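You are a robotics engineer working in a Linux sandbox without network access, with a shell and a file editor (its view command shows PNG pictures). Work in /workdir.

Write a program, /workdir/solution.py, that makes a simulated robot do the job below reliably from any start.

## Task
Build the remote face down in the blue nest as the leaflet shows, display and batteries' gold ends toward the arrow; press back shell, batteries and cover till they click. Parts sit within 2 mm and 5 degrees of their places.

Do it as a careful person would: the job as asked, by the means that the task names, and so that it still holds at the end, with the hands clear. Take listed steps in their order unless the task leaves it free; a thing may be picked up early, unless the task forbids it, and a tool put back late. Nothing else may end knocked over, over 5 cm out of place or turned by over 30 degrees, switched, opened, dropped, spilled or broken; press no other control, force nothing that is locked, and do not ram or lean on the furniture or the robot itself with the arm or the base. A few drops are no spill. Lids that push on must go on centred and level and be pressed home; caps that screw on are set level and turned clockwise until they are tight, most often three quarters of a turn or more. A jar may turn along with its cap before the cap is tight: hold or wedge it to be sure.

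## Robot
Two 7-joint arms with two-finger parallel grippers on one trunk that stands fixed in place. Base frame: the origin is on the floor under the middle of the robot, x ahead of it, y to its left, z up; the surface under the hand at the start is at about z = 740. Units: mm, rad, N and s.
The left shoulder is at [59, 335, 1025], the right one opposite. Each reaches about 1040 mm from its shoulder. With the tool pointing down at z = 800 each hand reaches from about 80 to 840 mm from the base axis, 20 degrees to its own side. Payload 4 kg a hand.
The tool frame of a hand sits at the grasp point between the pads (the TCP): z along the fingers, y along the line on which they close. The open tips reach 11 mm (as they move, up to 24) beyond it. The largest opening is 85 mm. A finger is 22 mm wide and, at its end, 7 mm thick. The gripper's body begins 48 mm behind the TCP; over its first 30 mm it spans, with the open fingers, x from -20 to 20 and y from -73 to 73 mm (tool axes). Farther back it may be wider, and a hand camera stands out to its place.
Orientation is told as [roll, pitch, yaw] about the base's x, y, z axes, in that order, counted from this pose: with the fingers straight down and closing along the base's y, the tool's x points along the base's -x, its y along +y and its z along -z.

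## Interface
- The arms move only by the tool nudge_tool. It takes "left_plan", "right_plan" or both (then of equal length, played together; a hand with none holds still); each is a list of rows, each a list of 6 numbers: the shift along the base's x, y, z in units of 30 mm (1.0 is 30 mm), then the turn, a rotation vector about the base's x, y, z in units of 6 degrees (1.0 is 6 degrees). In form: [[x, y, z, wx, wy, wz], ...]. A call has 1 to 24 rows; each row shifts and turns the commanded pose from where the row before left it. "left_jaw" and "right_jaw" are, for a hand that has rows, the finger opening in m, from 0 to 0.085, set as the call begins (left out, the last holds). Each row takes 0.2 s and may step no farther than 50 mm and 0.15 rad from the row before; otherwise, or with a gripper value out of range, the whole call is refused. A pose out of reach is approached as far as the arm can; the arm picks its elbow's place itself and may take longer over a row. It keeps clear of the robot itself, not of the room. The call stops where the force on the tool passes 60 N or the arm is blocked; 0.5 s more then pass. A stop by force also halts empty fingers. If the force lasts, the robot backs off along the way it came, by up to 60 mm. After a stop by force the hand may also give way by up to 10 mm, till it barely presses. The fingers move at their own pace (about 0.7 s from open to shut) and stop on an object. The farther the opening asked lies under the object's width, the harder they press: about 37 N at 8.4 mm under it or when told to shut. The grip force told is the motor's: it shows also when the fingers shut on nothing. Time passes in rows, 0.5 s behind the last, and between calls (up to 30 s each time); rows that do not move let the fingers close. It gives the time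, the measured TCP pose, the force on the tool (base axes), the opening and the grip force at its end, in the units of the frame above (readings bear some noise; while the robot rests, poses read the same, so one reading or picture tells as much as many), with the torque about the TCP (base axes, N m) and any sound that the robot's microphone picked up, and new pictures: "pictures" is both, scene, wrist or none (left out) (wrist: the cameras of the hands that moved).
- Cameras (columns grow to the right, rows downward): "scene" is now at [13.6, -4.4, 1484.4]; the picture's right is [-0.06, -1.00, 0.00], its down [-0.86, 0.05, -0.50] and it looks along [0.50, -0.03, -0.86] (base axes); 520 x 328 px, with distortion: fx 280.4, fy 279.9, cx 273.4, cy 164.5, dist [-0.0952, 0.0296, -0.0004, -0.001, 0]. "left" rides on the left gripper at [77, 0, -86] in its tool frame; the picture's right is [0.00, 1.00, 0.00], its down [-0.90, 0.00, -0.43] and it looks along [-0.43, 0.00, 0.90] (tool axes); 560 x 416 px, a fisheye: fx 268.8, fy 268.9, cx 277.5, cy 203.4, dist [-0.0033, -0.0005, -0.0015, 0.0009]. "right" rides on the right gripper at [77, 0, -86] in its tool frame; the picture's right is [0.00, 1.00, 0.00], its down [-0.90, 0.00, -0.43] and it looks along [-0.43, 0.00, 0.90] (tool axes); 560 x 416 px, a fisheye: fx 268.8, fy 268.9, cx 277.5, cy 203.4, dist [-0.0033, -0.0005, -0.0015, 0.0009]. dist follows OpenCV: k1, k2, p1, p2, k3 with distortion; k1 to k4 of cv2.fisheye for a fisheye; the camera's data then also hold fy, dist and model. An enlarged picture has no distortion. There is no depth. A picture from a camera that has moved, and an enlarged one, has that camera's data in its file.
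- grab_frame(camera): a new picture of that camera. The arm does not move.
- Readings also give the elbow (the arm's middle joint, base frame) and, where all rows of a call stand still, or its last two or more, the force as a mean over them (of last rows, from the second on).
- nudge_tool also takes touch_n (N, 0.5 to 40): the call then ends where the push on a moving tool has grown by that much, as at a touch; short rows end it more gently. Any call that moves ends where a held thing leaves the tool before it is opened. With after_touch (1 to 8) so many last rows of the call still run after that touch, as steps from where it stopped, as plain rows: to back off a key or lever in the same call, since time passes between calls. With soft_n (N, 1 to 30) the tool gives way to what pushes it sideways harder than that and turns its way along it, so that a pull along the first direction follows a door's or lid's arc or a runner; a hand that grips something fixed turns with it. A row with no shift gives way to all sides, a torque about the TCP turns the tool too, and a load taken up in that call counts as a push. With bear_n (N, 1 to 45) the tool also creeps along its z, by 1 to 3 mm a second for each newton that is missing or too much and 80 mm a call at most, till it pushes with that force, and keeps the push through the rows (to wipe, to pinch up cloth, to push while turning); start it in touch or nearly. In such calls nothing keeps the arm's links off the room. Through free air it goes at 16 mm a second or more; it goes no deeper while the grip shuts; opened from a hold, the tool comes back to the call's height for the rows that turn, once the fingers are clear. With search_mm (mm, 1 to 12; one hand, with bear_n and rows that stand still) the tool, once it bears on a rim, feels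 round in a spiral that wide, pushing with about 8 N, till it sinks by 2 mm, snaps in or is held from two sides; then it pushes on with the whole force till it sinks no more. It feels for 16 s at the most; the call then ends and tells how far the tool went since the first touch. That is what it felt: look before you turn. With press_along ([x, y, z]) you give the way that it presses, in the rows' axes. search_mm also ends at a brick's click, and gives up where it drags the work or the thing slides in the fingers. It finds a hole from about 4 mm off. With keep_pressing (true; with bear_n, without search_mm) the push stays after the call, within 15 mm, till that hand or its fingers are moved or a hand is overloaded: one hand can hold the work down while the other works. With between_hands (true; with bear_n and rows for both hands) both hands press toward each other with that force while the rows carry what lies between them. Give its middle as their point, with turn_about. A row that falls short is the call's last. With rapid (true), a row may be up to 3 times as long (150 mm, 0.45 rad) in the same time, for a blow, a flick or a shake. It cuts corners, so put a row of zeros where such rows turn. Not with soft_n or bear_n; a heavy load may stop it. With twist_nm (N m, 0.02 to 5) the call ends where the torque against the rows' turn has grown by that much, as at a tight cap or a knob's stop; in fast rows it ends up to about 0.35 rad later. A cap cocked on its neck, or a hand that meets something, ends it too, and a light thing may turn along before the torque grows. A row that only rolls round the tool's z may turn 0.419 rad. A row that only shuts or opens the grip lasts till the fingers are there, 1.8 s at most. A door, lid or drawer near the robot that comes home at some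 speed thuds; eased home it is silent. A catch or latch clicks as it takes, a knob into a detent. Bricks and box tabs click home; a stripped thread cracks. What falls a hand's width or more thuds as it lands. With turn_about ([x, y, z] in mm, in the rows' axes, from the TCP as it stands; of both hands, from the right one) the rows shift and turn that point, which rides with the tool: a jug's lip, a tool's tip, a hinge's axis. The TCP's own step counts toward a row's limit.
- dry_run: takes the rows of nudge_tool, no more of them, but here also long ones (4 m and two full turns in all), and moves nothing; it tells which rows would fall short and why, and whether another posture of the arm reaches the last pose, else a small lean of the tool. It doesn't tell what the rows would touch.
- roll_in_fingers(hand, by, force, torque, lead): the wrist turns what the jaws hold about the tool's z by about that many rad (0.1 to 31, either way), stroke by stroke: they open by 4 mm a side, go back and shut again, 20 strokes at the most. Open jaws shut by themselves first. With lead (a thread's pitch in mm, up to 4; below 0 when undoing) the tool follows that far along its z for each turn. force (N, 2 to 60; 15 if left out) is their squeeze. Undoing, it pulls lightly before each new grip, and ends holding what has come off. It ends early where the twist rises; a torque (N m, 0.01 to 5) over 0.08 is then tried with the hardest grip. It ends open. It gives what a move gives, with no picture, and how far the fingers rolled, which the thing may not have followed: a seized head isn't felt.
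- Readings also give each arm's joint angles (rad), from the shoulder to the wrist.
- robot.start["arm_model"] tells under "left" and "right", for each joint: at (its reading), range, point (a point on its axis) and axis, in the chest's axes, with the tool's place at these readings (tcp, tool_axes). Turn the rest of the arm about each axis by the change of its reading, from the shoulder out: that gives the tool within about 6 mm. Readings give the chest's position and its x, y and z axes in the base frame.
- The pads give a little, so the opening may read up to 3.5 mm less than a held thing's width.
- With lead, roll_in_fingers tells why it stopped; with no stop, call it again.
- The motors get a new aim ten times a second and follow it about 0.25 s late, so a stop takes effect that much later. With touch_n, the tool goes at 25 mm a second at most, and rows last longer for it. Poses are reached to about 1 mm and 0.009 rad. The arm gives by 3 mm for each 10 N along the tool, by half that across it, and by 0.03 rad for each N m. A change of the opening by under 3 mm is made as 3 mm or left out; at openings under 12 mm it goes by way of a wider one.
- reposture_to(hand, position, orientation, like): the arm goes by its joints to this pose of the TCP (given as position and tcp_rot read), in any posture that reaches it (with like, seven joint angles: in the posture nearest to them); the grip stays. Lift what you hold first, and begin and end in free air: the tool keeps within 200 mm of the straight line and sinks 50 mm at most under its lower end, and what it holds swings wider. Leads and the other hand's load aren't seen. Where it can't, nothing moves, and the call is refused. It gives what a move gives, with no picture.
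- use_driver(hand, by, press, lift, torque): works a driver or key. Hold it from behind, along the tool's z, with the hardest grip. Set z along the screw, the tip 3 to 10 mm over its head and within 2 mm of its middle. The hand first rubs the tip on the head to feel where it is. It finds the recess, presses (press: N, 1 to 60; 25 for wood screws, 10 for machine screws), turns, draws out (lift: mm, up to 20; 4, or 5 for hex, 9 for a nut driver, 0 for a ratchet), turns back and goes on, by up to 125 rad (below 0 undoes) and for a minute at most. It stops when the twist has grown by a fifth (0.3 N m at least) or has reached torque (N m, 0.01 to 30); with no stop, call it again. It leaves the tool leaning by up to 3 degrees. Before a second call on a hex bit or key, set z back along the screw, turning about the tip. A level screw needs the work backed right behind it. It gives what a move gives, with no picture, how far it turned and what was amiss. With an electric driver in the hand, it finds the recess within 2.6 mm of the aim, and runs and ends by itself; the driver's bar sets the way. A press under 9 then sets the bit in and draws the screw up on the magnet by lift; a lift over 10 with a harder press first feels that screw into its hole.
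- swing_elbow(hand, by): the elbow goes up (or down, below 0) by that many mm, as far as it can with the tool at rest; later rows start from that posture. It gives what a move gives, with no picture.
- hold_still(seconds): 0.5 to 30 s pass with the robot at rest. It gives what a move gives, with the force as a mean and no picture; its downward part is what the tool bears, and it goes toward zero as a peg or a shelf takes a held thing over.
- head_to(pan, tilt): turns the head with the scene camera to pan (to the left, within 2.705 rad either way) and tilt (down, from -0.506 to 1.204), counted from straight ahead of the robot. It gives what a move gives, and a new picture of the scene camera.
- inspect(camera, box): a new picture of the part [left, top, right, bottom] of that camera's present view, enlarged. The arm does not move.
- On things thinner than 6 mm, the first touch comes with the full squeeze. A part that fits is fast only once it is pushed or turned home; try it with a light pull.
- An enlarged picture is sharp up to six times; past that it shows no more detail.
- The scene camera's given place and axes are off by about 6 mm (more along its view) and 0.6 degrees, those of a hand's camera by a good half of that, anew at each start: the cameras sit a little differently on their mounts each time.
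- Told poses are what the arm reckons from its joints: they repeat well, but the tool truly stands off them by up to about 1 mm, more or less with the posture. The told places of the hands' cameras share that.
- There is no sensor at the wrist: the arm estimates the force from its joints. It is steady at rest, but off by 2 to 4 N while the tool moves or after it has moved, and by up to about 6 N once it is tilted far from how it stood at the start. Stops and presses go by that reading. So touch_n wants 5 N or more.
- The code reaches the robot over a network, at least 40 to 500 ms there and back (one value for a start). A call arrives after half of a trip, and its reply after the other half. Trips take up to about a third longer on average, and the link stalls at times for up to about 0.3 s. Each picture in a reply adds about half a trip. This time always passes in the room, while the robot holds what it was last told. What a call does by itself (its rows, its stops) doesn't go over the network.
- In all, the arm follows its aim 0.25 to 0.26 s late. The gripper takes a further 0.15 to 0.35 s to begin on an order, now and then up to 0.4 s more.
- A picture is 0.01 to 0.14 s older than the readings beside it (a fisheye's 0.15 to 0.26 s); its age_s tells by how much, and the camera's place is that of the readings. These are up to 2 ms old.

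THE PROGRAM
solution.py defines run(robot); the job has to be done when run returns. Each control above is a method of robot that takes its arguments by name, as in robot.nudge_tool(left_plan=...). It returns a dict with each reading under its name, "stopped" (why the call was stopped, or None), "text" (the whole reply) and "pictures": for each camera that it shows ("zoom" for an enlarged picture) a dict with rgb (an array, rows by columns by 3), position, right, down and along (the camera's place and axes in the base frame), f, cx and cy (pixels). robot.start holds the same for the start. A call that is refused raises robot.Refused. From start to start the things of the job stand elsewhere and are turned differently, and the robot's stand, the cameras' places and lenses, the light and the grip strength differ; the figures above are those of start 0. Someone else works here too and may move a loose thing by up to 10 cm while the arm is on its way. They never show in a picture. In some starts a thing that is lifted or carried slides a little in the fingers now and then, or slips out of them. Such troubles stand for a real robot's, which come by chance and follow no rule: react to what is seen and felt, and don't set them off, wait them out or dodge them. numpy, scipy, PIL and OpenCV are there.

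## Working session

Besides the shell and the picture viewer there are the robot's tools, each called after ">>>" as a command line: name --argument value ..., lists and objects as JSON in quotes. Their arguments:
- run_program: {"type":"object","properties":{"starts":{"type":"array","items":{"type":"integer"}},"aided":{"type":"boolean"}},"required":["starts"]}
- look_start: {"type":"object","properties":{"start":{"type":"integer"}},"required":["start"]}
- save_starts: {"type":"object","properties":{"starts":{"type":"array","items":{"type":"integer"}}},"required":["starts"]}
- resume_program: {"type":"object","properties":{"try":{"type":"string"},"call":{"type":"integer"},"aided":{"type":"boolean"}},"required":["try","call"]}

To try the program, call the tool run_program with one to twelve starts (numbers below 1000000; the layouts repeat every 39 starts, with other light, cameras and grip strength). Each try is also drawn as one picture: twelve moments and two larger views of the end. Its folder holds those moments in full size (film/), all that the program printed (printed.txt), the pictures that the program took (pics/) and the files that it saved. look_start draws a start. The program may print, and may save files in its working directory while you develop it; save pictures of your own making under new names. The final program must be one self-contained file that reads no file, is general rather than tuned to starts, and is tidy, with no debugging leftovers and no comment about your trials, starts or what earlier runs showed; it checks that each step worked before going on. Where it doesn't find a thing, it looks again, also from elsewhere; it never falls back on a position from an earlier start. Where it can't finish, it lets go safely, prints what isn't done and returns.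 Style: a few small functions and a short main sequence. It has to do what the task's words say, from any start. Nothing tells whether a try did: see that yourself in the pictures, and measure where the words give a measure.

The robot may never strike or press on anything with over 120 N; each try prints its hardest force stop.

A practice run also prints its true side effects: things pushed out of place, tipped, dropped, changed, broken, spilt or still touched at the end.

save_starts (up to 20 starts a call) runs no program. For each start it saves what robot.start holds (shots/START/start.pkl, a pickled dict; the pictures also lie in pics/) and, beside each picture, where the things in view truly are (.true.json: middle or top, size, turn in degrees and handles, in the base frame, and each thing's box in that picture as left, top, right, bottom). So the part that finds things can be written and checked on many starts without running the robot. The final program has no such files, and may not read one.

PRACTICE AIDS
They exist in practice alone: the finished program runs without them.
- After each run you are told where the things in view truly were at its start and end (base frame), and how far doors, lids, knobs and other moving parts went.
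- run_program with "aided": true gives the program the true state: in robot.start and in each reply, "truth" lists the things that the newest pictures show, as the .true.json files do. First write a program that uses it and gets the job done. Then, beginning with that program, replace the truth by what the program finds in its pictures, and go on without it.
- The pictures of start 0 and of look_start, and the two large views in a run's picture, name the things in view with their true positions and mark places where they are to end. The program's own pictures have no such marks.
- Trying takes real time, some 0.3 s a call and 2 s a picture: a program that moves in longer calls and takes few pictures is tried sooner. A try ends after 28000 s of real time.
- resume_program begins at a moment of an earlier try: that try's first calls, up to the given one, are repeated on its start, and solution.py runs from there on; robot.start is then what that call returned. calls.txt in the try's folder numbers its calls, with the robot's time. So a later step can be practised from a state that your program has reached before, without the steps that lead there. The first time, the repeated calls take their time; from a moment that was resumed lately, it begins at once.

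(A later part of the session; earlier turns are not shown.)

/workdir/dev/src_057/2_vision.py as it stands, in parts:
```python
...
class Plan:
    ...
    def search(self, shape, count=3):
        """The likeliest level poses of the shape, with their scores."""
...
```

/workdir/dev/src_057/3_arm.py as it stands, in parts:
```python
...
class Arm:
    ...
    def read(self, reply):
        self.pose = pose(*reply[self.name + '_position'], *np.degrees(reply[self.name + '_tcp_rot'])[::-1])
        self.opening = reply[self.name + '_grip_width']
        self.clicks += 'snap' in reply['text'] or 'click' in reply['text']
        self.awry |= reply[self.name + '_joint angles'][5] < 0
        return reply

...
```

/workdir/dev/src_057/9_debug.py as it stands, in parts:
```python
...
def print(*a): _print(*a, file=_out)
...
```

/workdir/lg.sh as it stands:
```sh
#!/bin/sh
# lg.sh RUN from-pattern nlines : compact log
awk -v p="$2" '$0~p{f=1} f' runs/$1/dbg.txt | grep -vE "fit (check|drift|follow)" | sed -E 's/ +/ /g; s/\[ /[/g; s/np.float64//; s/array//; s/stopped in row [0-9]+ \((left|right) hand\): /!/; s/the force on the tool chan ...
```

```bash
cd /workdir && ./lg.sh 057_start86 'pick infrared' 42 150; grep "^nest" runs/057_start86/dbg.txt | cut -c1-120
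```

```text
pick infrared window ('right', ([-1.4, 0. , 29.5, 180. , -12. , 0. ]), 18, (0.2))
 fit pick WINDOW [66] q0.99 [-0.6 -274.2 -8. 166.2 -0.7 0.9] d [-0. -0.5 -0. -0. 0. 0. ]
 mv r t483 [1.5 -274.1 20.7 -13.7 -11.3 -1.2] miss [0.2 0.1 -0.1] F [2.0, -2.0, 0.6] w 23.6 0.0 
 mv r t485 [1.5 -274.1 20.8 -13.7 -11.3 -1.1] miss F [1.6, -1.7, 0.6] w 17.9 18.4 
insert 
 fit measure_grip WINDOW [67] q0.87 [73.1 0.2 27.8 -179.6 0.2 -0. ] d [-0.4 -0. -0. 0.1 0. 0. ]
 fit measure_grip WINDOW [67] q0.92 [73.4 0.2 27.5 179.9 0.7 -0. ] d [-0.7 0. -0.3 -0.4 0.5 -0. ]
 fit measure_grip WINDOW [68] q0.73 [72.9 0.1 13. -179.8 -0.1 -0. ] d [-0.2 -0. -0. 0.1 0. 0. ]
 fit measure_grip WINDOW [68] q0.81 [73.1 0.1 12.8 179.5 0.4 -0. ] d [-0.4 0. -0.2 -0.6 0.4 -0. ]
 mv r t497 [74.1 1.2 30.4 -0.1 -12. -0.3] miss [0.3 0.4 1.9] F [0.6, -0.5, 3.2] w 17.9 17.9 
 mv r t499 [74.2 1. 28.4 -0.7 -11.9 -0.3] miss F [0.5, -0.6, -0.4] w 23.2 0.0 
locate infrared window 
 => infrared window WINDOW [73.4 0.4 0.4 -0.8 -0.7 -0.2] off [0.9 0.2 -1.6 -0.8 -0.7 -0.2]
pick infrared window ('left', ([1.4, -0. , 30.1, 0. , -12. , 0. ]), 18, (0.8))
 fit pick WINDOW [71] q0.72 [74. 0.2 0.4 -0.8 -0.7 -0.2] d [0.7 -0.2 0. -0. 0. 0. ]
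 mv l t522 [75.5 0.6 29.7 -0.6 -12.9 -0.3] miss [0.4 0.3 -0.1] F [3.9, 0.7, 1.0] w 23.9 0.1 
 mv l t525 [74.9 0.1 29.7 -0.8 -12.5 -0.3] miss F [1.6, 0.1, 2.2] w 17.9 18.5 
insert 
 fit measure_grip WINDOW [72] q0.88 [72.7 0.9 28.6 -0.2 -0.3 0.1] d [0.6 0. -0. 0.1 -0. -0. ]
 fit measure_grip WINDOW [72] q0.96 [73. 0.9 28.3 -0.2 -0.8 0.1] d [0.9 -0. -0.3 0.1 -0.6 -0. ]
 fit measure_grip WINDOW [73] q0.68 [72.7 -0.1 12.2 0.2 0.2 0.1] d [0.5 -0. -0. -0.1 -0. 0. ]
 fit measure_grip WINDOW [73] q0.73 [73. -0.1 12. -1.2 -0.2 0.1] d [0.8 -0. -0.2 -1.5 -0.4 0. ]
 mv l t535 [73.7 -0.1 31.8 0.2 -12.1 -0.1] miss [0.6 0.2 2.9] F [2.1, 2.7, 2.5] w 17.9 18.4 
 mv l t537 [73. -0.5 30.1 -0.2 -11.9 -0.2] miss F [3.3, -0.3, 2.8] w 23.2 0.1 
locate infrared window 
 => infrared window WINDOW [102.4 -1.3 -12.3 0.9 0.3 0.7] off [29.9 -1.9 -14.3 0.7 0.3 0.7]
set_aside infrared window 
Setback: there is no way to move the infrared window aside
locate infrared window 
 => infrared window WINDOW [102.6 -1.2 -12.5 0.3 0.5 0.5] 
set_aside infrared window 
Setback: there is no way to move the infrared window aside
locate infrared window 
 => infrared window WINDOW [103.3 -1.4 -11.6 0.6 -2.5 0.4] 
set_aside infrared window 
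Setback: there is no way to move the infrared window aside
locate infrared window 
 => infrared window WINDOW [102.7 -1.5 -12.4 0.4 -0.3 0.1] 
set_aside infrared window 
Setback: there is no way to move the infrared window aside
locate infrared window 
 => infrared window WINDOW [103.2 -1.6 -12.2 0.6 -2.3 0.1] 
nest [624.39  60.54 752.     0.07   0.     0.  ] leaflet [155.8 148.6 -10.5 -12.1   0.    0. ] [array([ 0.62,  1.72,  5.
```

```bash
cd /workdir && cat > dev/st_window.py <<'E'
import glob,re,sys
for f in sorted(sum((glob.glob(f'/workdir/runs/{p}_start*/dbg.txt') for p in sys.argv[1:]),[])):
    L=open(f).read().split('\n'); i=0
    while i<len(L):
        if L[i].startswith('pick infrared'):
            j=i+1; blk=[]
            while j<len(L) and not L[j].startswith('locate'): blk.append(L[j]); j+=1
            while j<len(L) and '=>' not in L[j] and 'Setback' not in L[j]: j+=1
            g=re.search(r"\('(\w)\w+', array\(\[(.*?)\]",L[i]); h=[float(x) for x in g[2].split(',')]
            k=[n for n,l in enumerate(blk) if 'measure_grip' in l]
            mv=[l for l in blk[k[-1]:] if ' mv ' in l] if k else []
            ms=[(re.search(r'miss \[(.*?)\]',l)[1].split()[2]+('!' if 'stopped' in l else '')+'/'+re.search(r'F \[.*, (.*?)\]',l)[1]) for l in mv if re.search(r'miss \[',l)]
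            off=re.search(r'off \[(.*?)\]',L[j]) if j<len(L) else None
            d=[re.search(r' d \[(.*?)\]',blk[n])[1].split() for n in k[::2]]
            print(f.split('/')[-2][:3]+'_'+f.split('start')[1].split('/')[0],g[1],int(h[3]),int(h[4]),'dx',[x[0] for x in d],' '.join(ms),'|',re.sub(' +',' ',off[1]) if off else L[j][:60] if j<len(L) else '')
            i=j
        i+=1
E
python dev/st_window.py 038 039 040 041 057
```

```text
038_10 r 0 -22 dx ['1.1', '-0.6'] 2./2.3 |  0.6 0.4 -0.3 0. -0.8 -0.1
038_12 r 0 12 dx ['-0.7', '0.3'] 0.9/1.5 |  0. 0.5 0.6 -0.8 0.1 -0.2
038_25 l 0 -12 dx ['-0.5', '0.4'] 3.6/3.9 3.4/4.5 3./4.0 | -0.8 -0.1 -0.2 1. -0.1 0.2
038_4 r 180 12 dx ['0.6', '-0.1'] 3./4.7 |  0. 0.4 0.1 0. -0.6 -0.2
038_5 r 180 12 dx ['1.3', '-0.1'] 3.7!/1.4 3.7/5.2 3.6/4.0 3.7/3.6 3.6!/1.1 3.7/5.8 -2.4/-0.2 5.3!/-0.3 |       => infrared window WINDOW [-256.4   20.6  -11.2    0.5
038_5 r 0 -12 dx ['0.3', '0.4'] 2.3/3.2 | -0.5 0.5 -0.4 -0.9 -0.1 0. 
038_6 r 0 -12 dx ['0.1', '0.4'] 2.3/3.5 | -0.3 0.6 -0.2 -0. -0.4 0. 
038_9 r 0 -12 dx ['0.2', '-0.'] 1.8/2.9 | -0.2 0.3 0. -0.5 0.2 0. 
039_13 l 0 12 dx ['-0.6', '0.5'] 0.7/4.3 | -0.3 0.1 -0. -1. 0.7 -0. 
039_15 r 0 -12 dx ['0.6', '0.5'] 1.7/3.0 | -0.3 0.4 -0.6 -0.2 -0.4 -0.3
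039_17 r 0 0 dx ['0.3', '-0.4'] 1.9/2.7 | -0.2 -0.5 -0.3 -0.3 0.2 0.3
039_18 l 0 22 dx ['-0.4', '0.8'] 2.2/0.5 | -0.7 0.2 -0.2 -0.2 0.6 0.2
039_19 r 180 12 dx ['-0.1', '0.1'] 1.7/1.8 |  0.8 0.1 -0.5 -0.8 -3.2 -1.9
039_20 l 0 -22 dx ['0.4', '-0.5'] 1.6/2.5 | -0.1 -0.4 -0.5 -1. -0.4 0.1
039_21 r 180 -12 dx ['0.2', '0.1'] 2.2/2.7 | -0.5 -0.4 -0.4 0. 0.8 0. 
040_24 l 180 -32 dx ['-0.3', '0.5'] 1.8/5.4 | -0.4 -0.3 0.1 -0.9 1. -0. 
040_28 r 0 -22 dx ['0.4', '0.'] 1.5/1.7 |  1.4 -0.2 -1.8 -0.6 -2.7 -0.2
040_28 l 0 -12 dx ['2.2', '0.2'] 0.7/1.2 | -1.2 0.7 -0.7 0.5 -1.1 0.4
040_29 l 0 -12 dx ['0.6', '0.6'] 1.7/1.7 | -0.1 0.2 0.1 0.4 -0.1 -0.1
040_31 r 0 12 dx ['-0.6', '0.5'] 1.5/1.4 | -0.4 -0.3 -0. -0.5 0.1 0.1
040_33 l 0 -12 dx ['-0.7', '-0.1'] 3./3.6 |  0.1 0. -0.1 -1.5 -0.8 -0.1
040_34 l 0 0 dx ['-0.3', '1.3'] 3.9/7.0 4.!/1.8 1.3/2.9 | -0.8 -0.9 0.1 0.9 -0. -0. 
041_1 r 0 12 dx ['-0.3', '0.3'] 1.1/1.4 |  0.1 0.4 -0.1 0.7 0.1 -0.1
041_26 l 0 0 dx ['-1.', '0.7'] 1.9/2.2 |  0.2 -0.6 0.2 -0.7 -0.6 0. 
041_27 l 0 -12 dx ['0.5', '-0.2'] 2.3/2.5 | -0. -0.3 0.2 -2.1 -0.9 0.1
041_36 r 0 12 dx ['-0.3', '0.2'] 1.7/4.1 | -0.2 -0.5 -0.1 0.4 0.4 0.3
041_37 l 0 12 dx ['-0.3', '0.1'] 2.2/3.7 | -0.8 0.2 -0.8 -1.2 -0.1 -0.3
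057_101 r 180 0 dx ['0.6', '0.1'] 2.3!/2.1 |  0.2 0.2 0.1 1.1 -0.1 -0. 
057_110 l 0 12 dx ['-0.7', '0.2'] 2./2.8 | -0.4 -0.1 -0.5 -1.6 0.3 -0.3
057_86 r 180 -12 dx ['-0.4', '-0.2'] 1.9/3.2 |  0.9 0.2 -1.6 -0.8 -0.7 -0.2
057_86 l 0 -12 dx ['0.6', '0.5'] 2.9/2.5 |  29.9 -1.9 -14.3 0.7 0.3 0.7
057_92 l 180 22 dx ['0.9', '-0.2'] 1.9/4.4 |  0.2 -0.7 0.7 -0.4 -0.6 0.2
057_94 l 0 -12 dx ['0.5', '0.6'] 1.1/1.7 | -0.6 -0.1 0.4 -0. -0.8 -0.1
```

```bash
cd /workdir && wc -l src/*.py
```

```text
  249 src/1_shapes.py
  270 src/2_vision.py
  140 src/3_arm.py
  319 src/4_bench.py
  486 src/5_task.py
   97 src/9_debug.py
 1561 total
```

```bash
cd /workdir && cat src/5_task.py
```

```text
# ---------------------------------------------------------------- handling parts


@dataclass(eq=False)
class Grasp:
    """hand: the hand's pose in the part's frame."""
    arm: Arm
    hand: np.ndarray
    width: float
    cost: float = 0.0


def grip_pose(shape, grip, lean, roll=0.0):
    """The hand's pose in the part's frame, with both fingertips down at the best level."""
    x, y, yaw, width = grip
    hand = pose(x, y, 0, yaw) @ pose(roll=roll) @ pose(pitch=lean) @ pose(-np.clip(lean / 2, -8, 8), 0, tip(width) - 3)
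    ends = carried(hand, fingertips(width, width))[:, 2].reshape(2, 4, -1)[:, 0]
    return raised(hand, shape.hold[0] - ends.min(1).max())


def grasps(bench, part, leans=(0, 12, -12, 22, -22, 32, -32)):
    """The ways to take the part where it lies, the best first."""
    found = []
    for grip in part.shape.grips:
        slope = six(part.pose @ pose(yaw=grip[2]))[5]
        for lean, roll in product(leans, (0, -slope / 2, -slope) if abs(slope) > 3 else (0,)):
            hand = part.pose @ grip_pose(part.shape, grip, lean, roll)
            rise = max(0, bench.clash(carried(hand, fingertips(grip[3], grip[3] + 6)), part))
            hand = inv(part.pose) @ raised(hand, rise)
            cost = (8 * (rise / np.ptp(part.shape.hold)) ** 2 + norm(grip[:2]) / 40 + 2 * (lean / 30) ** 2 + 3 * (roll / 8) ** 2
                    + sum(6 * np.exp(-norm(six(inv(hand) @ tried)) / 20) for tried in part.failed))
            found += [Grasp(arm, hand, grip[3], cost + bench.strain(arm, part.pose @ hand)) for arm in bench.arms]
    return sorted((grasp for grasp in found if grasp.cost < np.inf), key=lambda grasp: grasp.cost)


def setting_cost(bench, part, grasp, goal, drop=0.0):
    """How awkward it is to set the part down at the goal with that grasp."""
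    hand = goal @ grasp.hand
    falls = [max(0, bench.clash(finger, part)) for finger in np.split(carried(hand, fingertips(grasp.width, grasp.width + 5)), 2)]
    return bench.strain(grasp.arm, hand) + max(falls) / 2 + 6 * max(0, max(falls) - drop) + 10 * max(0, np.ptp(falls) - 0.8)


def pick(bench, part, grasp):
    """Grips the part, after a last look from right above it."""
    arm = grasp.arm
    part.failed.append(grasp.hand)
    bench.travel(arm, raised(part.pose @ grasp.hand, 40), grasp.width + 22)
    view = arm.look(part.pose[:3, 3], 2 * max(part.shape.size) + 40)
    seen, agreement = best_fit([view], part.shape, part.pose, (1, 1, 0.1, 1, 0.1, 0.1))
    if agreement < 0.35:
        raise Setback(f'the {part.name} has moved')
    hand = seen @ grasp.hand
    arm.move(raised(hand, 28), opening=grasp.width + 6, rest=3)
    arm.move(raised(hand, 14), raised(hand, -0.7 * min(3, len(part.failed))), step=4, touch_n=7)
    arm.move(opening=grasp.width - (4 if grasp.width > 15 else 8), rest=5)
    if abs(arm.opening - grasp.width + 0.3) > 2:
        let_go(arm, grasp.width + 6)
        raise Setback(f'the grip on the {part.name} missed')
    bench.held = part, grasp
    part.failed.pop()
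    held = inv(arm.pose) @ seen
    grasp.hand = inv(pose(y=-carried(held, [*grasp.hand[:2, 3], 0])[1]) @ held)


def carry(bench, goal, height):
    """Lifts the held part gently and brings it over the goal."""
    _, grasp = bench.held
    grasp.arm.move(raised(grasp.arm.aim, 12), step=4)
    bench.travel(grasp.arm, raised(goal @ grasp.hand, height))


def let_go(arm, opening):
    arm.move(opening=opening, rest=4)
    arm.move(raised(arm.aim, 15), step=5)


def release(bench, goal):
    part, grasp = bench.held
    part.pose, bench.held = goal, None
    let_go(grasp.arm, grasp.width + 5)


def lower(bench, goal):
    """Lowers the held part onto the goal and lets go. If the fingers land first, they are eased off before they open."""
    _, grasp = bench.held
    arm, hand = grasp.arm, goal @ grasp.hand
    arm.move(raised(hand, -3), step=2, touch_n=6)
    if arm.pose[2, 3] > hand[2, 3] + 2:
        arm.move(raised(hand, arm.pose[2, 3] - hand[2, 3] + 1))
    release(bench, goal)


def slot_in(bench, goal):
    """Lowers the held window into its slot; where it meets the rim, lifts it and tries a little to the side."""
    part, grasp = bench.held
    for x, y in [(0, 0)] + sorted(product((0, 0.6, -0.6, 1.2, -1.2), (0, 0.7, -0.7)), key=norm):
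        hand = pose(x, y) @ goal @ grasp.hand
        for _ in range(2):
            grasp.arm.move(raised(hand, 4.5), step=4, rest=2)
        grasp.arm.move(raised(hand, -2), step=2, touch_n=6)
        if grasp.arm.pose[2, 3] < hand[2, 3] + 1.3:
            return release(bench, goal)
    raise Setback(f'the {part.name} did not go into its slot')


def measure_grip(bench):
    """Sees how the held part sits in the fingers. Gives the view, with the part blanked."""
    part, grasp = bench.held
    shape, guess = part.shape, grasp.arm.pose @ inv(grasp.hand)
    along, aside, _ = abs(carried(inv(grasp.hand), shape.edges[:, :3])).T
    squash = 1 - abs(grasp.hand[:2, 1]) * max(0, 1 - grasp.arm.opening / grasp.width) * (shape is KEYPAD)
    view = grasp.arm.look(guess[:3, 3], 200)
    free = ((along > 16) | (aside < grasp.width / 2 - 0.7)) & view.shows(carried(guess, shape.edges[:, [0, 1, 3]]))
    shape = replace(shape, edges=shape.edges[free] * [*squash, 1, 1, 1, 1, 1])
    sway = shape.sway / 8
    seen, agreement = fit([view], shape, guess, (2, 1.2, 0.7, 0.5), (1.5, 0.7, 0.3, 1.5, sway, sway / 2))
    slid, better = fit([view], shape, guess, (8, 5, 3, 2, 1.2, 0.7, 0.5), (6, 2, min(4, max(shape.size) / 15), 8, 6 * sway, 2 * sway))
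    if better > agreement + 0.15:
        seen, agreement = slid, better
    if agreement < 0.3:
        raise Setback(f'the {part.name} is not in the fingers as it should be')
    grasp.hand = inv(seen) @ view.hand
    view.blank(shape, seen)
    return view


def insert(bench, seat):
    """Brings the held part over its seat, lines it up by sight and sets it in."""
    part, grasp = bench.held
    goal = raised(seat, part.proud)
    carry(bench, goal, 26)
    for height in (11, 8):
        goal = raised(inv(drift(bench, [measure_grip(bench)])) @ seat, part.proud)
        if setting_cost(bench, part, grasp, goal, part.drop + 2) > 25:
            raise Setback(f'the {part.name} cannot be set in as it is held')
        grasp.arm.move(raised(goal @ grasp.hand, height), step=8, rest=2)
    (slot_in if part.shape in WINDOWS else lower)(bench, goal)


def free_spots(bench, part, room, yaws=(0, 90, -90, 180)):
    """Level poses on the bare table before the trays, with that much room at the part's sides."""
    length, width, _ = np.add(part.shape.size, (22, room, 0))
    outline = np.array(spots(np.linspace(-length, length, 15), np.linspace(-width, width, 13), 0.5))
    poses = [pose(bench.nest[0, 3] + x, y, TABLE, yaw) for x in range(-305, -120, 35) for y in range(-315, 316, 35) for yaw in yaws]
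    return [raised(T, -part.shape.underside[0, 2]) for T in poses if bench.clash(carried(T, outline), part) < 0]


def best_way(bench, part, options, goals, drop=0.0, worth=lambda goal: 0):
    """The cost, grasp and goal that go best together."""
    ways = [(grasp.cost + setting_cost(bench, part, grasp, goal, drop) + worth(goal), grasp, goal) for grasp in options for goal in goals]
    return min(ways, key=lambda way: way[0], default=(np.inf, None, None))


def remoteness(goal):
    return norm(goal[:2, 3] - [450, 0]) / 150 + abs(six(goal)[3]) / 90


def set_aside(bench, part, goals=None, worth=remoteness):
    """Moves the part, or the one in the fingers, to one of the goals or any free spot that both arms reach."""
    options = [bench.held[1]] if bench.held else grasps(bench, part)[:8]
    for room in (22, 15, 8):
        cost, grasp, goal = best_way(bench, part, options, sorted(goals or free_spots(bench, part, room), key=worth)[:60], 6, worth)
        if cost < np.inf:
            break
        goals = None
    else:
        raise Setback(f'there is no way to move the {part.name} aside')
    if not bench.held:
        pick(bench, part, grasp)
    carry(bench, goal, 22)
    lower(bench, goal)


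def fetch(bench, part):
    """Takes the part to its seat; or, if no grasp suits both places, to a spot from where one will."""
    options = grasps(bench, part)
    if norm(bench.offset(part, part.pose)[:3]) < 5 and not any(grasp.cost < 8 + 8 * part.coaxed for grasp in options):
        part.coaxed += 1
        return slide(bench, part, part.pose @ inv(pose(*bench.offset(part, part.pose))))
    if in_gap(bench, part) and not any(grasp.cost < 4 for grasp in options):
        return slide(bench, part, pose(-45) @ part.pose)
    seats = bench.seats(part)
    cost, grasp, goal = best_way(bench, part, options, [raised(seat, part.proud) for seat in seats], part.drop)
    if not options or cost > options[0].cost + 12:
        return set_aside(bench, part)
    pick(bench, part, grasp)
    insert(bench, raised(goal, -part.proud))


def reach_to_press(bench, point):
    """Brings the shut fingertips of the handier arm over a point. Gives that arm and its pose at the point."""
    ways = [(arm, pose(*point) @ grip_pose(RIM, (0, 0, yaw, 0), lean)) for arm in bench.arms
            for yaw in six(bench.shell)[3] + np.array([0, 180]) for lean in (0, 12, -12, 22, -22, 32, -32)]
    arm, hand = min(ways, key=lambda way: bench.strain(*way) + way[0].distance(way[1]) / 800)
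    bench.travel(arm, raised(hand, 25), 0)
    arm.move(raised(hand, 5), step=10, rest=2)
    return arm, hand


def press(bench, part):
    arm, hand = reach_to_press(bench, carried(part.pose, [0, 0, part.shape.size[2]]))
    clicks = arm.clicks
    arm.move(raised(hand, -38), step=2, touch_n=36)
    arm.move(raised(hand, 15), step=6)
    part.clicked |= arm.clicks > clicks
    part.pose = raised(part.pose, -part.proud) if part.clicked else part.pose


def slide(bench, part, goal, x=0):
    """Slides a part to the goal under the fingertips, which bear on it at that x."""
    patch = carried(part.pose, spots((x - 10, x, x + 10), (-6, 0, 6), 0))
    arm, hand = reach_to_press(bench, patch.mean(0) + [0, 0, bench.clash(patch)])
    arm.move(raised(hand, -8), step=2, touch_n=7)
    pressing = raised(arm.aim, -2.5)
    arm.move(pressing, level(goal) @ inv(level(part.pose)) @ pressing, step=0.7, rest=2, touch_n=20)
    arm.move(raised(arm.aim, 20), step=4)
    part.pose = goal


def stand_up(bench, part):
    """Takes the fallen window with the hand lying low on its side, swings it upright and sets it down."""
    def roomy(arm, hand):
        lane = [(32, y, z) for y in range(-70, 71, 20) for z in range(40, 161, 20)]
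        return bench.strain(arm, hand) < 9 and bench.clash(carried(hand, lane), part) < 0

    def suits(T):
        return any(roomy(arm, T @ grip_pose(part.shape, grip, 68)) for arm in bench.arms for grip in part.shape.grips)
    options = [grasp for grasp in grasps(bench, part, [68]) if roomy(grasp.arm, part.pose @ grasp.hand)]
    goals = [part.pose @ pose(z=5.7, pitch=pitch) @ pose(z=-2) for pitch in (83, -83)]
    cost, grasp, goal = best_way(bench, part, options, goals, 1)
    if cost > 25:
        return set_aside(bench, part, [T for T in free_spots(bench, part, 22, (90, -90)) if suits(T)])
    upright = part.pose
    pick(bench, part, grasp)
    carry(bench, goal, 22)
    lower(bench, goal)
    part.shape, part.pose = WINDOW, upright


# ---------------------------------------------------------------- freeing a wedged display
# A thin part (the host) can be caught between the display's glass and its frame. It yields only slowly, to a steady push.


def in_gap(bench, part):
    """Whether the part lies at the mouth of a gap between the nest and a tray."""
    x, y, z = carried(inv(bench.nest), part.pose[:3, 3])
    return -125 < x < 0 and abs(abs(y) - GAP) < 20 and z < -8


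def backings(bench, host, caught):
    """Poses in which the nest and a tray back the host while the display is pushed out of its side: across the mouth
    of the gap between them or, if the display is too near its end for that, aslant with the other end in the gap."""
    length, width, _ = host.shape.size
    end, side = -np.sign(caught[0, 3]), np.sign(caught[1, 3])
    span = end * carried(caught, DISPLAY.underside)[:, 0]
    if span.min() > 13 - length:
        return [bench.nest @ pose(-94.6, y, -11, -90 * side) @ pose(-caught[0, 3], -side * (width + 13)) for y in (GAP, -GAP)]
    found = []
    for y, depth in product((GAP, -GAP), min(78, length - span.max() - 11) - np.array([0, 4, 8, 12])):
        slant = np.degrees(np.arcsin(min(1, 51.5 / np.hypot(depth, 2 * width))) - np.arctan2(2 * width, depth))
        corner = bench.nest @ pose(-94.6, y + 25.75 * end * side, -11, 90 - end * (90 + side * slant))
        found.append(corner @ pose(end * (depth - length), -side * width))
    return found


def brace(bench, host, display, caught):
    """Takes the host to a backing, or first clears a part away from there."""
    side = np.sign(caught[1, 3])

    def lane(goal):
        return carried(goal, [*host.shape.underside, *spots(caught[0, 3] + np.arange(-24, 25, 6), side * np.arange(-60, 101, 5), 0)])

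    def covers(shape, T, goal):
        return sunk(lane(goal), T, shape.boxes, 10) > -999

    def blockers(goal):
        return [other for other in bench.others(host, display) if not other.done and covers(other.shape, other.pose, goal)]
    goals = backings(bench, host, caught)
    goal = min(goals, key=lambda goal: len(blockers(goal)) + norm(goal[:2, 3] - [450, 0]) / 1000)
    for other in blockers(goal)[:1]:
        locate(bench, other)
        if other in blockers(goal):
            set_aside(bench, other, [T for T in free_spots(bench, other, 22) if not covers(other.shape, T, goal)])
        return
    goals = [other for other in goals if norm(other[:2, 3] - goal[:2, 3]) < 30]
    set_aside(bench, host, goals, lambda other: norm(other[:2, 3] - goal[:2, 3]) / 4)


def footholds(bench, host, caught):
    """Hand poses and openings at which the fingertips stand on the host right behind the display: shut at the middle of
    an edge that lies square, else astride the hindmost corner. The hand leans the way that it is to push."""
    frame = pose(*caught[:2, 3], host.shape.boxes[0, 4], 90 * np.sign(caught[1, 3]))
    x, y, _ = carried(inv(frame) @ caught, np.array(rect(-22, 22, -19, 19, 0, 0, ANY, 0, 0.25))[:, :3]).T
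    square = abs((six(caught)[3] + 45) % 90 - 45) < 10
    for depth in (0,) if square else (4, 6, 8, 10, 12, 14, 1.5):
        chord = np.zeros(1) if square else y[x < x.min() + depth]
        middle, opening = (chord.min() + chord.max()) / 2, 0 if square else min(np.ptp(chord) + 2, 32)
        met = x[abs(abs(y - middle) - opening / 2 - 3.5) < 4.4].min()
        hand = frame @ pose(met - 4.2, middle, 3, 0, 22) @ pose(-8, 0, tip(opening) - 3)
        if all(abs(sunk(carried(hand, fingertips(opening, opening)), np.eye(4), host.shape.boxes, rim)) < 0.5 for rim in (0.5, -0.5)):
            yield from ((host.pose @ hand @ pose(yaw=yaw), opening) for yaw in (0, 180))


def lean_on(bench, arm, way):
    """Pushes steadily for some minutes, till what resists gives way or moves no more. The arm yields like a spring,
    so the lead of its aim sets the force."""
    start, gone, loaded, free = arm.aim, 0.0, [], False
    while not free and len(loaded) < 20 and (len(loaded) < 5 or gone > loaded[-5] + 0.5):
        lead = gone + 28
        if arm.move(pose(*way * lead) @ start, step=1.5, touch_n=40)['stopped']:
            break
        force = arm.read(bench.robot.hold_still(seconds=20 if loaded else 1))[arm.name + '_wrist_force']
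        start, gone = raised(start, np.clip((force[2] - 10) / 2, -1, 3)), (arm.pose - start)[:3, 3] @ way
        free = gone > (lead - 6 if loaded else 40)
        if loaded or gone < lead - 12:
            loaded.append(gone)
    relaxed = pose(*way * ((arm.pose - start)[:3, 3] @ way - 3)) @ start
    for _ in range(2):
        arm.move(relaxed, step=2, rest=2, touch_n=40)


def push_out(bench, host, caught):
    """Pushes the display sideways off the host."""
    ways = [(arm, *hold) for hold in list(footholds(bench, host, caught))[:2] for arm in bench.arms if bench.strain(arm, hold[0]) < np.inf]
    if not ways:
        return set_aside(bench, host, free_spots(bench, host, 45))
    arm, hand, opening = min(ways, key=lambda way: bench.strain(*way[:2]))
    bench.travel(arm, raised(hand, 25), opening)
    arm.move(raised(hand, 7), step=8, rest=2)
    arm.move(raised(hand, -4), step=2, touch_n=6)
    arm.move(raised(arm.aim, -6), step=2, touch_n=40)
    lean_on(bench, arm, level(host.pose)[:3, 1] * np.sign(caught[1, 3]))
    arm.move(raised(arm.aim, 25), step=4, touch_n=40)


def work_loose(bench, host, display, caught):
    """Looks whether the display has stayed with the host. If so, takes the next step to get it out."""
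    locate(bench, host)
    if not examine(bench, display, host.pose @ caught):
        locate(bench, display)
    caught = inv(host.pose) @ display.pose
    bench.wedge = (host, display, caught) if tangled(host, display) else None
    if not bench.wedge:
        return
    if any((abs(six(inv(goal) @ host.pose)) < [10, 20, 1.5, 10, 3, 3]).all() for goal in backings(bench, host, caught)):
        push_out(bench, host, caught)
    else:
        brace(bench, host, display, caught)


def untangle(bench, host, display):
    """Lifts the host away from the display."""
    bench.wedge = host, display, inv(host.pose) @ display.pose
    set_aside(bench, host, free_spots(bench, host, 45))


# ---------------------------------------------------------------- the job


def lies_on(a, b):
    """Whether a part lies on another."""
    points = carried(inv(b.pose) @ a.pose, a.shape.underside)
    within = (abs(points[:, :2]) < np.subtract(b.shape.size[:2], 1)).all(1)
    return within.any() and points[within, 2].mean() > b.shape.underside[0, 2] + 1


def tangled(host, display):
    """Whether a thin part may be caught in the display."""
    points = carried(inv(host.pose) @ display.pose, display.shape.underside)
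    within = (abs(points[:, :2]) < np.subtract(host.shape.size[:2], 1)).all(1)
    return display.shape is DISPLAY and host.shape in (FRONT, BOARD) and within.any()


def on_nest(bench, part):
    return (abs(carried(inv(bench.nest) @ part.pose, part.shape.underside)[:, :2]) < [84, 38]).all(1).any()


def rides(part, shell):
    return shell.shape is FRONT and norm(six(inv(shell.pose @ part.seat) @ part.pose)[:4]) < 3


def in_the_way(bench, part):
    """A loose part that lies on the nest or on this part or is tangled with it, if there is one."""
    return next((other for other in bench.others(part) if not other.done and not rides(other, part)
                 and (on_nest(bench, other) or lies_on(other, part) or tangled(other, part) or tangled(part, other))), None)


def clear_away(bench, part, blocker):
    locate(bench, blocker)
    if in_the_way(bench, part) is not blocker:
        return
    if tangled(part, blocker):
        untangle(bench, part, blocker)
    elif tangled(blocker, part):
        untangle(bench, blocker, part)
    else:
        set_aside(bench, blocker)


def resting(bench, part):
    """Whether the part lies on its seat, ready to be pressed."""
    x, y, z, yaw, pitch, roll = bench.offset(part, part.pose)
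    return np.hypot(x, y) < 2.2 and z < part.proud + 2.5 and abs(yaw) < 4 + 2 * part.shape.rolls and np.hypot(pitch, roll) < 12


def seated(bench, part):
    x, y, z, yaw, pitch, roll = bench.offset(part, part.pose)
    if part.proud:
        return part.clicked and resting(bench, part) and z < part.proud / 2 + 1.5
    return np.hypot(x, y) < 1.8 and abs(z) < 1.3 and abs(yaw) < 3.5 and np.hypot(pitch, roll) < 4.2


def advance(bench, part):
    """Looks at the part and takes the next action that brings it nearer to its seat."""
    locate(bench, part)
    blocker = in_the_way(bench, part)
    if blocker:
        clear_away(bench, part, blocker)
    elif part.shape is FALLEN_WINDOW:
        stand_up(bench, part)
    elif seated(bench, part):
        part.done = True
        if part.shape in (FRONT, BACK):
            bench.set_shell(part.pose)
    elif part.proud and resting(bench, part):
        press(bench, part)
    else:
        fetch(bench, part)


def recover(bench):
    """After a setback, puts down what is still held and frees the hands."""
    if bench.held:
        part, grasp = bench.held
        part.failed.append(grasp.hand)
        grasp.arm.move(rest=3)
        if grasp.arm.opening > grasp.width - 2.5:
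            return set_aside(bench, part)
        x, y, _, yaw, _, _ = six(grasp.arm.pose @ inv(grasp.hand))
        part.pose, bench.held = pose(x, y, TABLE + 6, yaw), None


def attempt(bench, action, *things):
    """Runs an action. Tells whether it went through."""
    try:
        action(bench, *things)
    except (Setback, bench.robot.Refused) as setback:
        print('Setback:', setback)
        return False
    return True


def build(bench):
    if not any(attempt(bench, take_stock, shift) for shift in (0, 45, -45)):
        raise Hopeless('not everything was found')
    tries = Counter()
    while part := next((part for part in bench.parts if not part.done), None):
        step = (work_loose, *bench.wedge) if bench.wedge else (advance, part)
        tries[step[:2]] += 1
        if tries[step[:2]] > 14:
            raise Hopeless('the display would not come loose' if bench.wedge else f'the {part.name} would not go in')
        if attempt(bench, recover):
            attempt(bench, *step)


def withdraw(bench):
    """Lets go of what is still held and takes the hands away."""
    if not attempt(bench, recover) and bench.held:
        _, grasp = bench.held
        below = grasp.arm.aim @ inv(grasp.hand)
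        attempt(bench, lower, raised(below, TABLE - below[2, 3]))
    for arm in bench.arms if bench.nest is not None else ():
        attempt(bench, Bench.park, arm)


def run(robot):
    bench = Bench(robot)
    try:
        build(bench)
    except Hopeless as reason:
        print('Giving up:', reason)
    withdraw(bench)
    missing = [part.name for part in bench.parts if not part.done]
    print('Not in place: ' + ', '.join(missing) if missing else 'The remote is built.')
```

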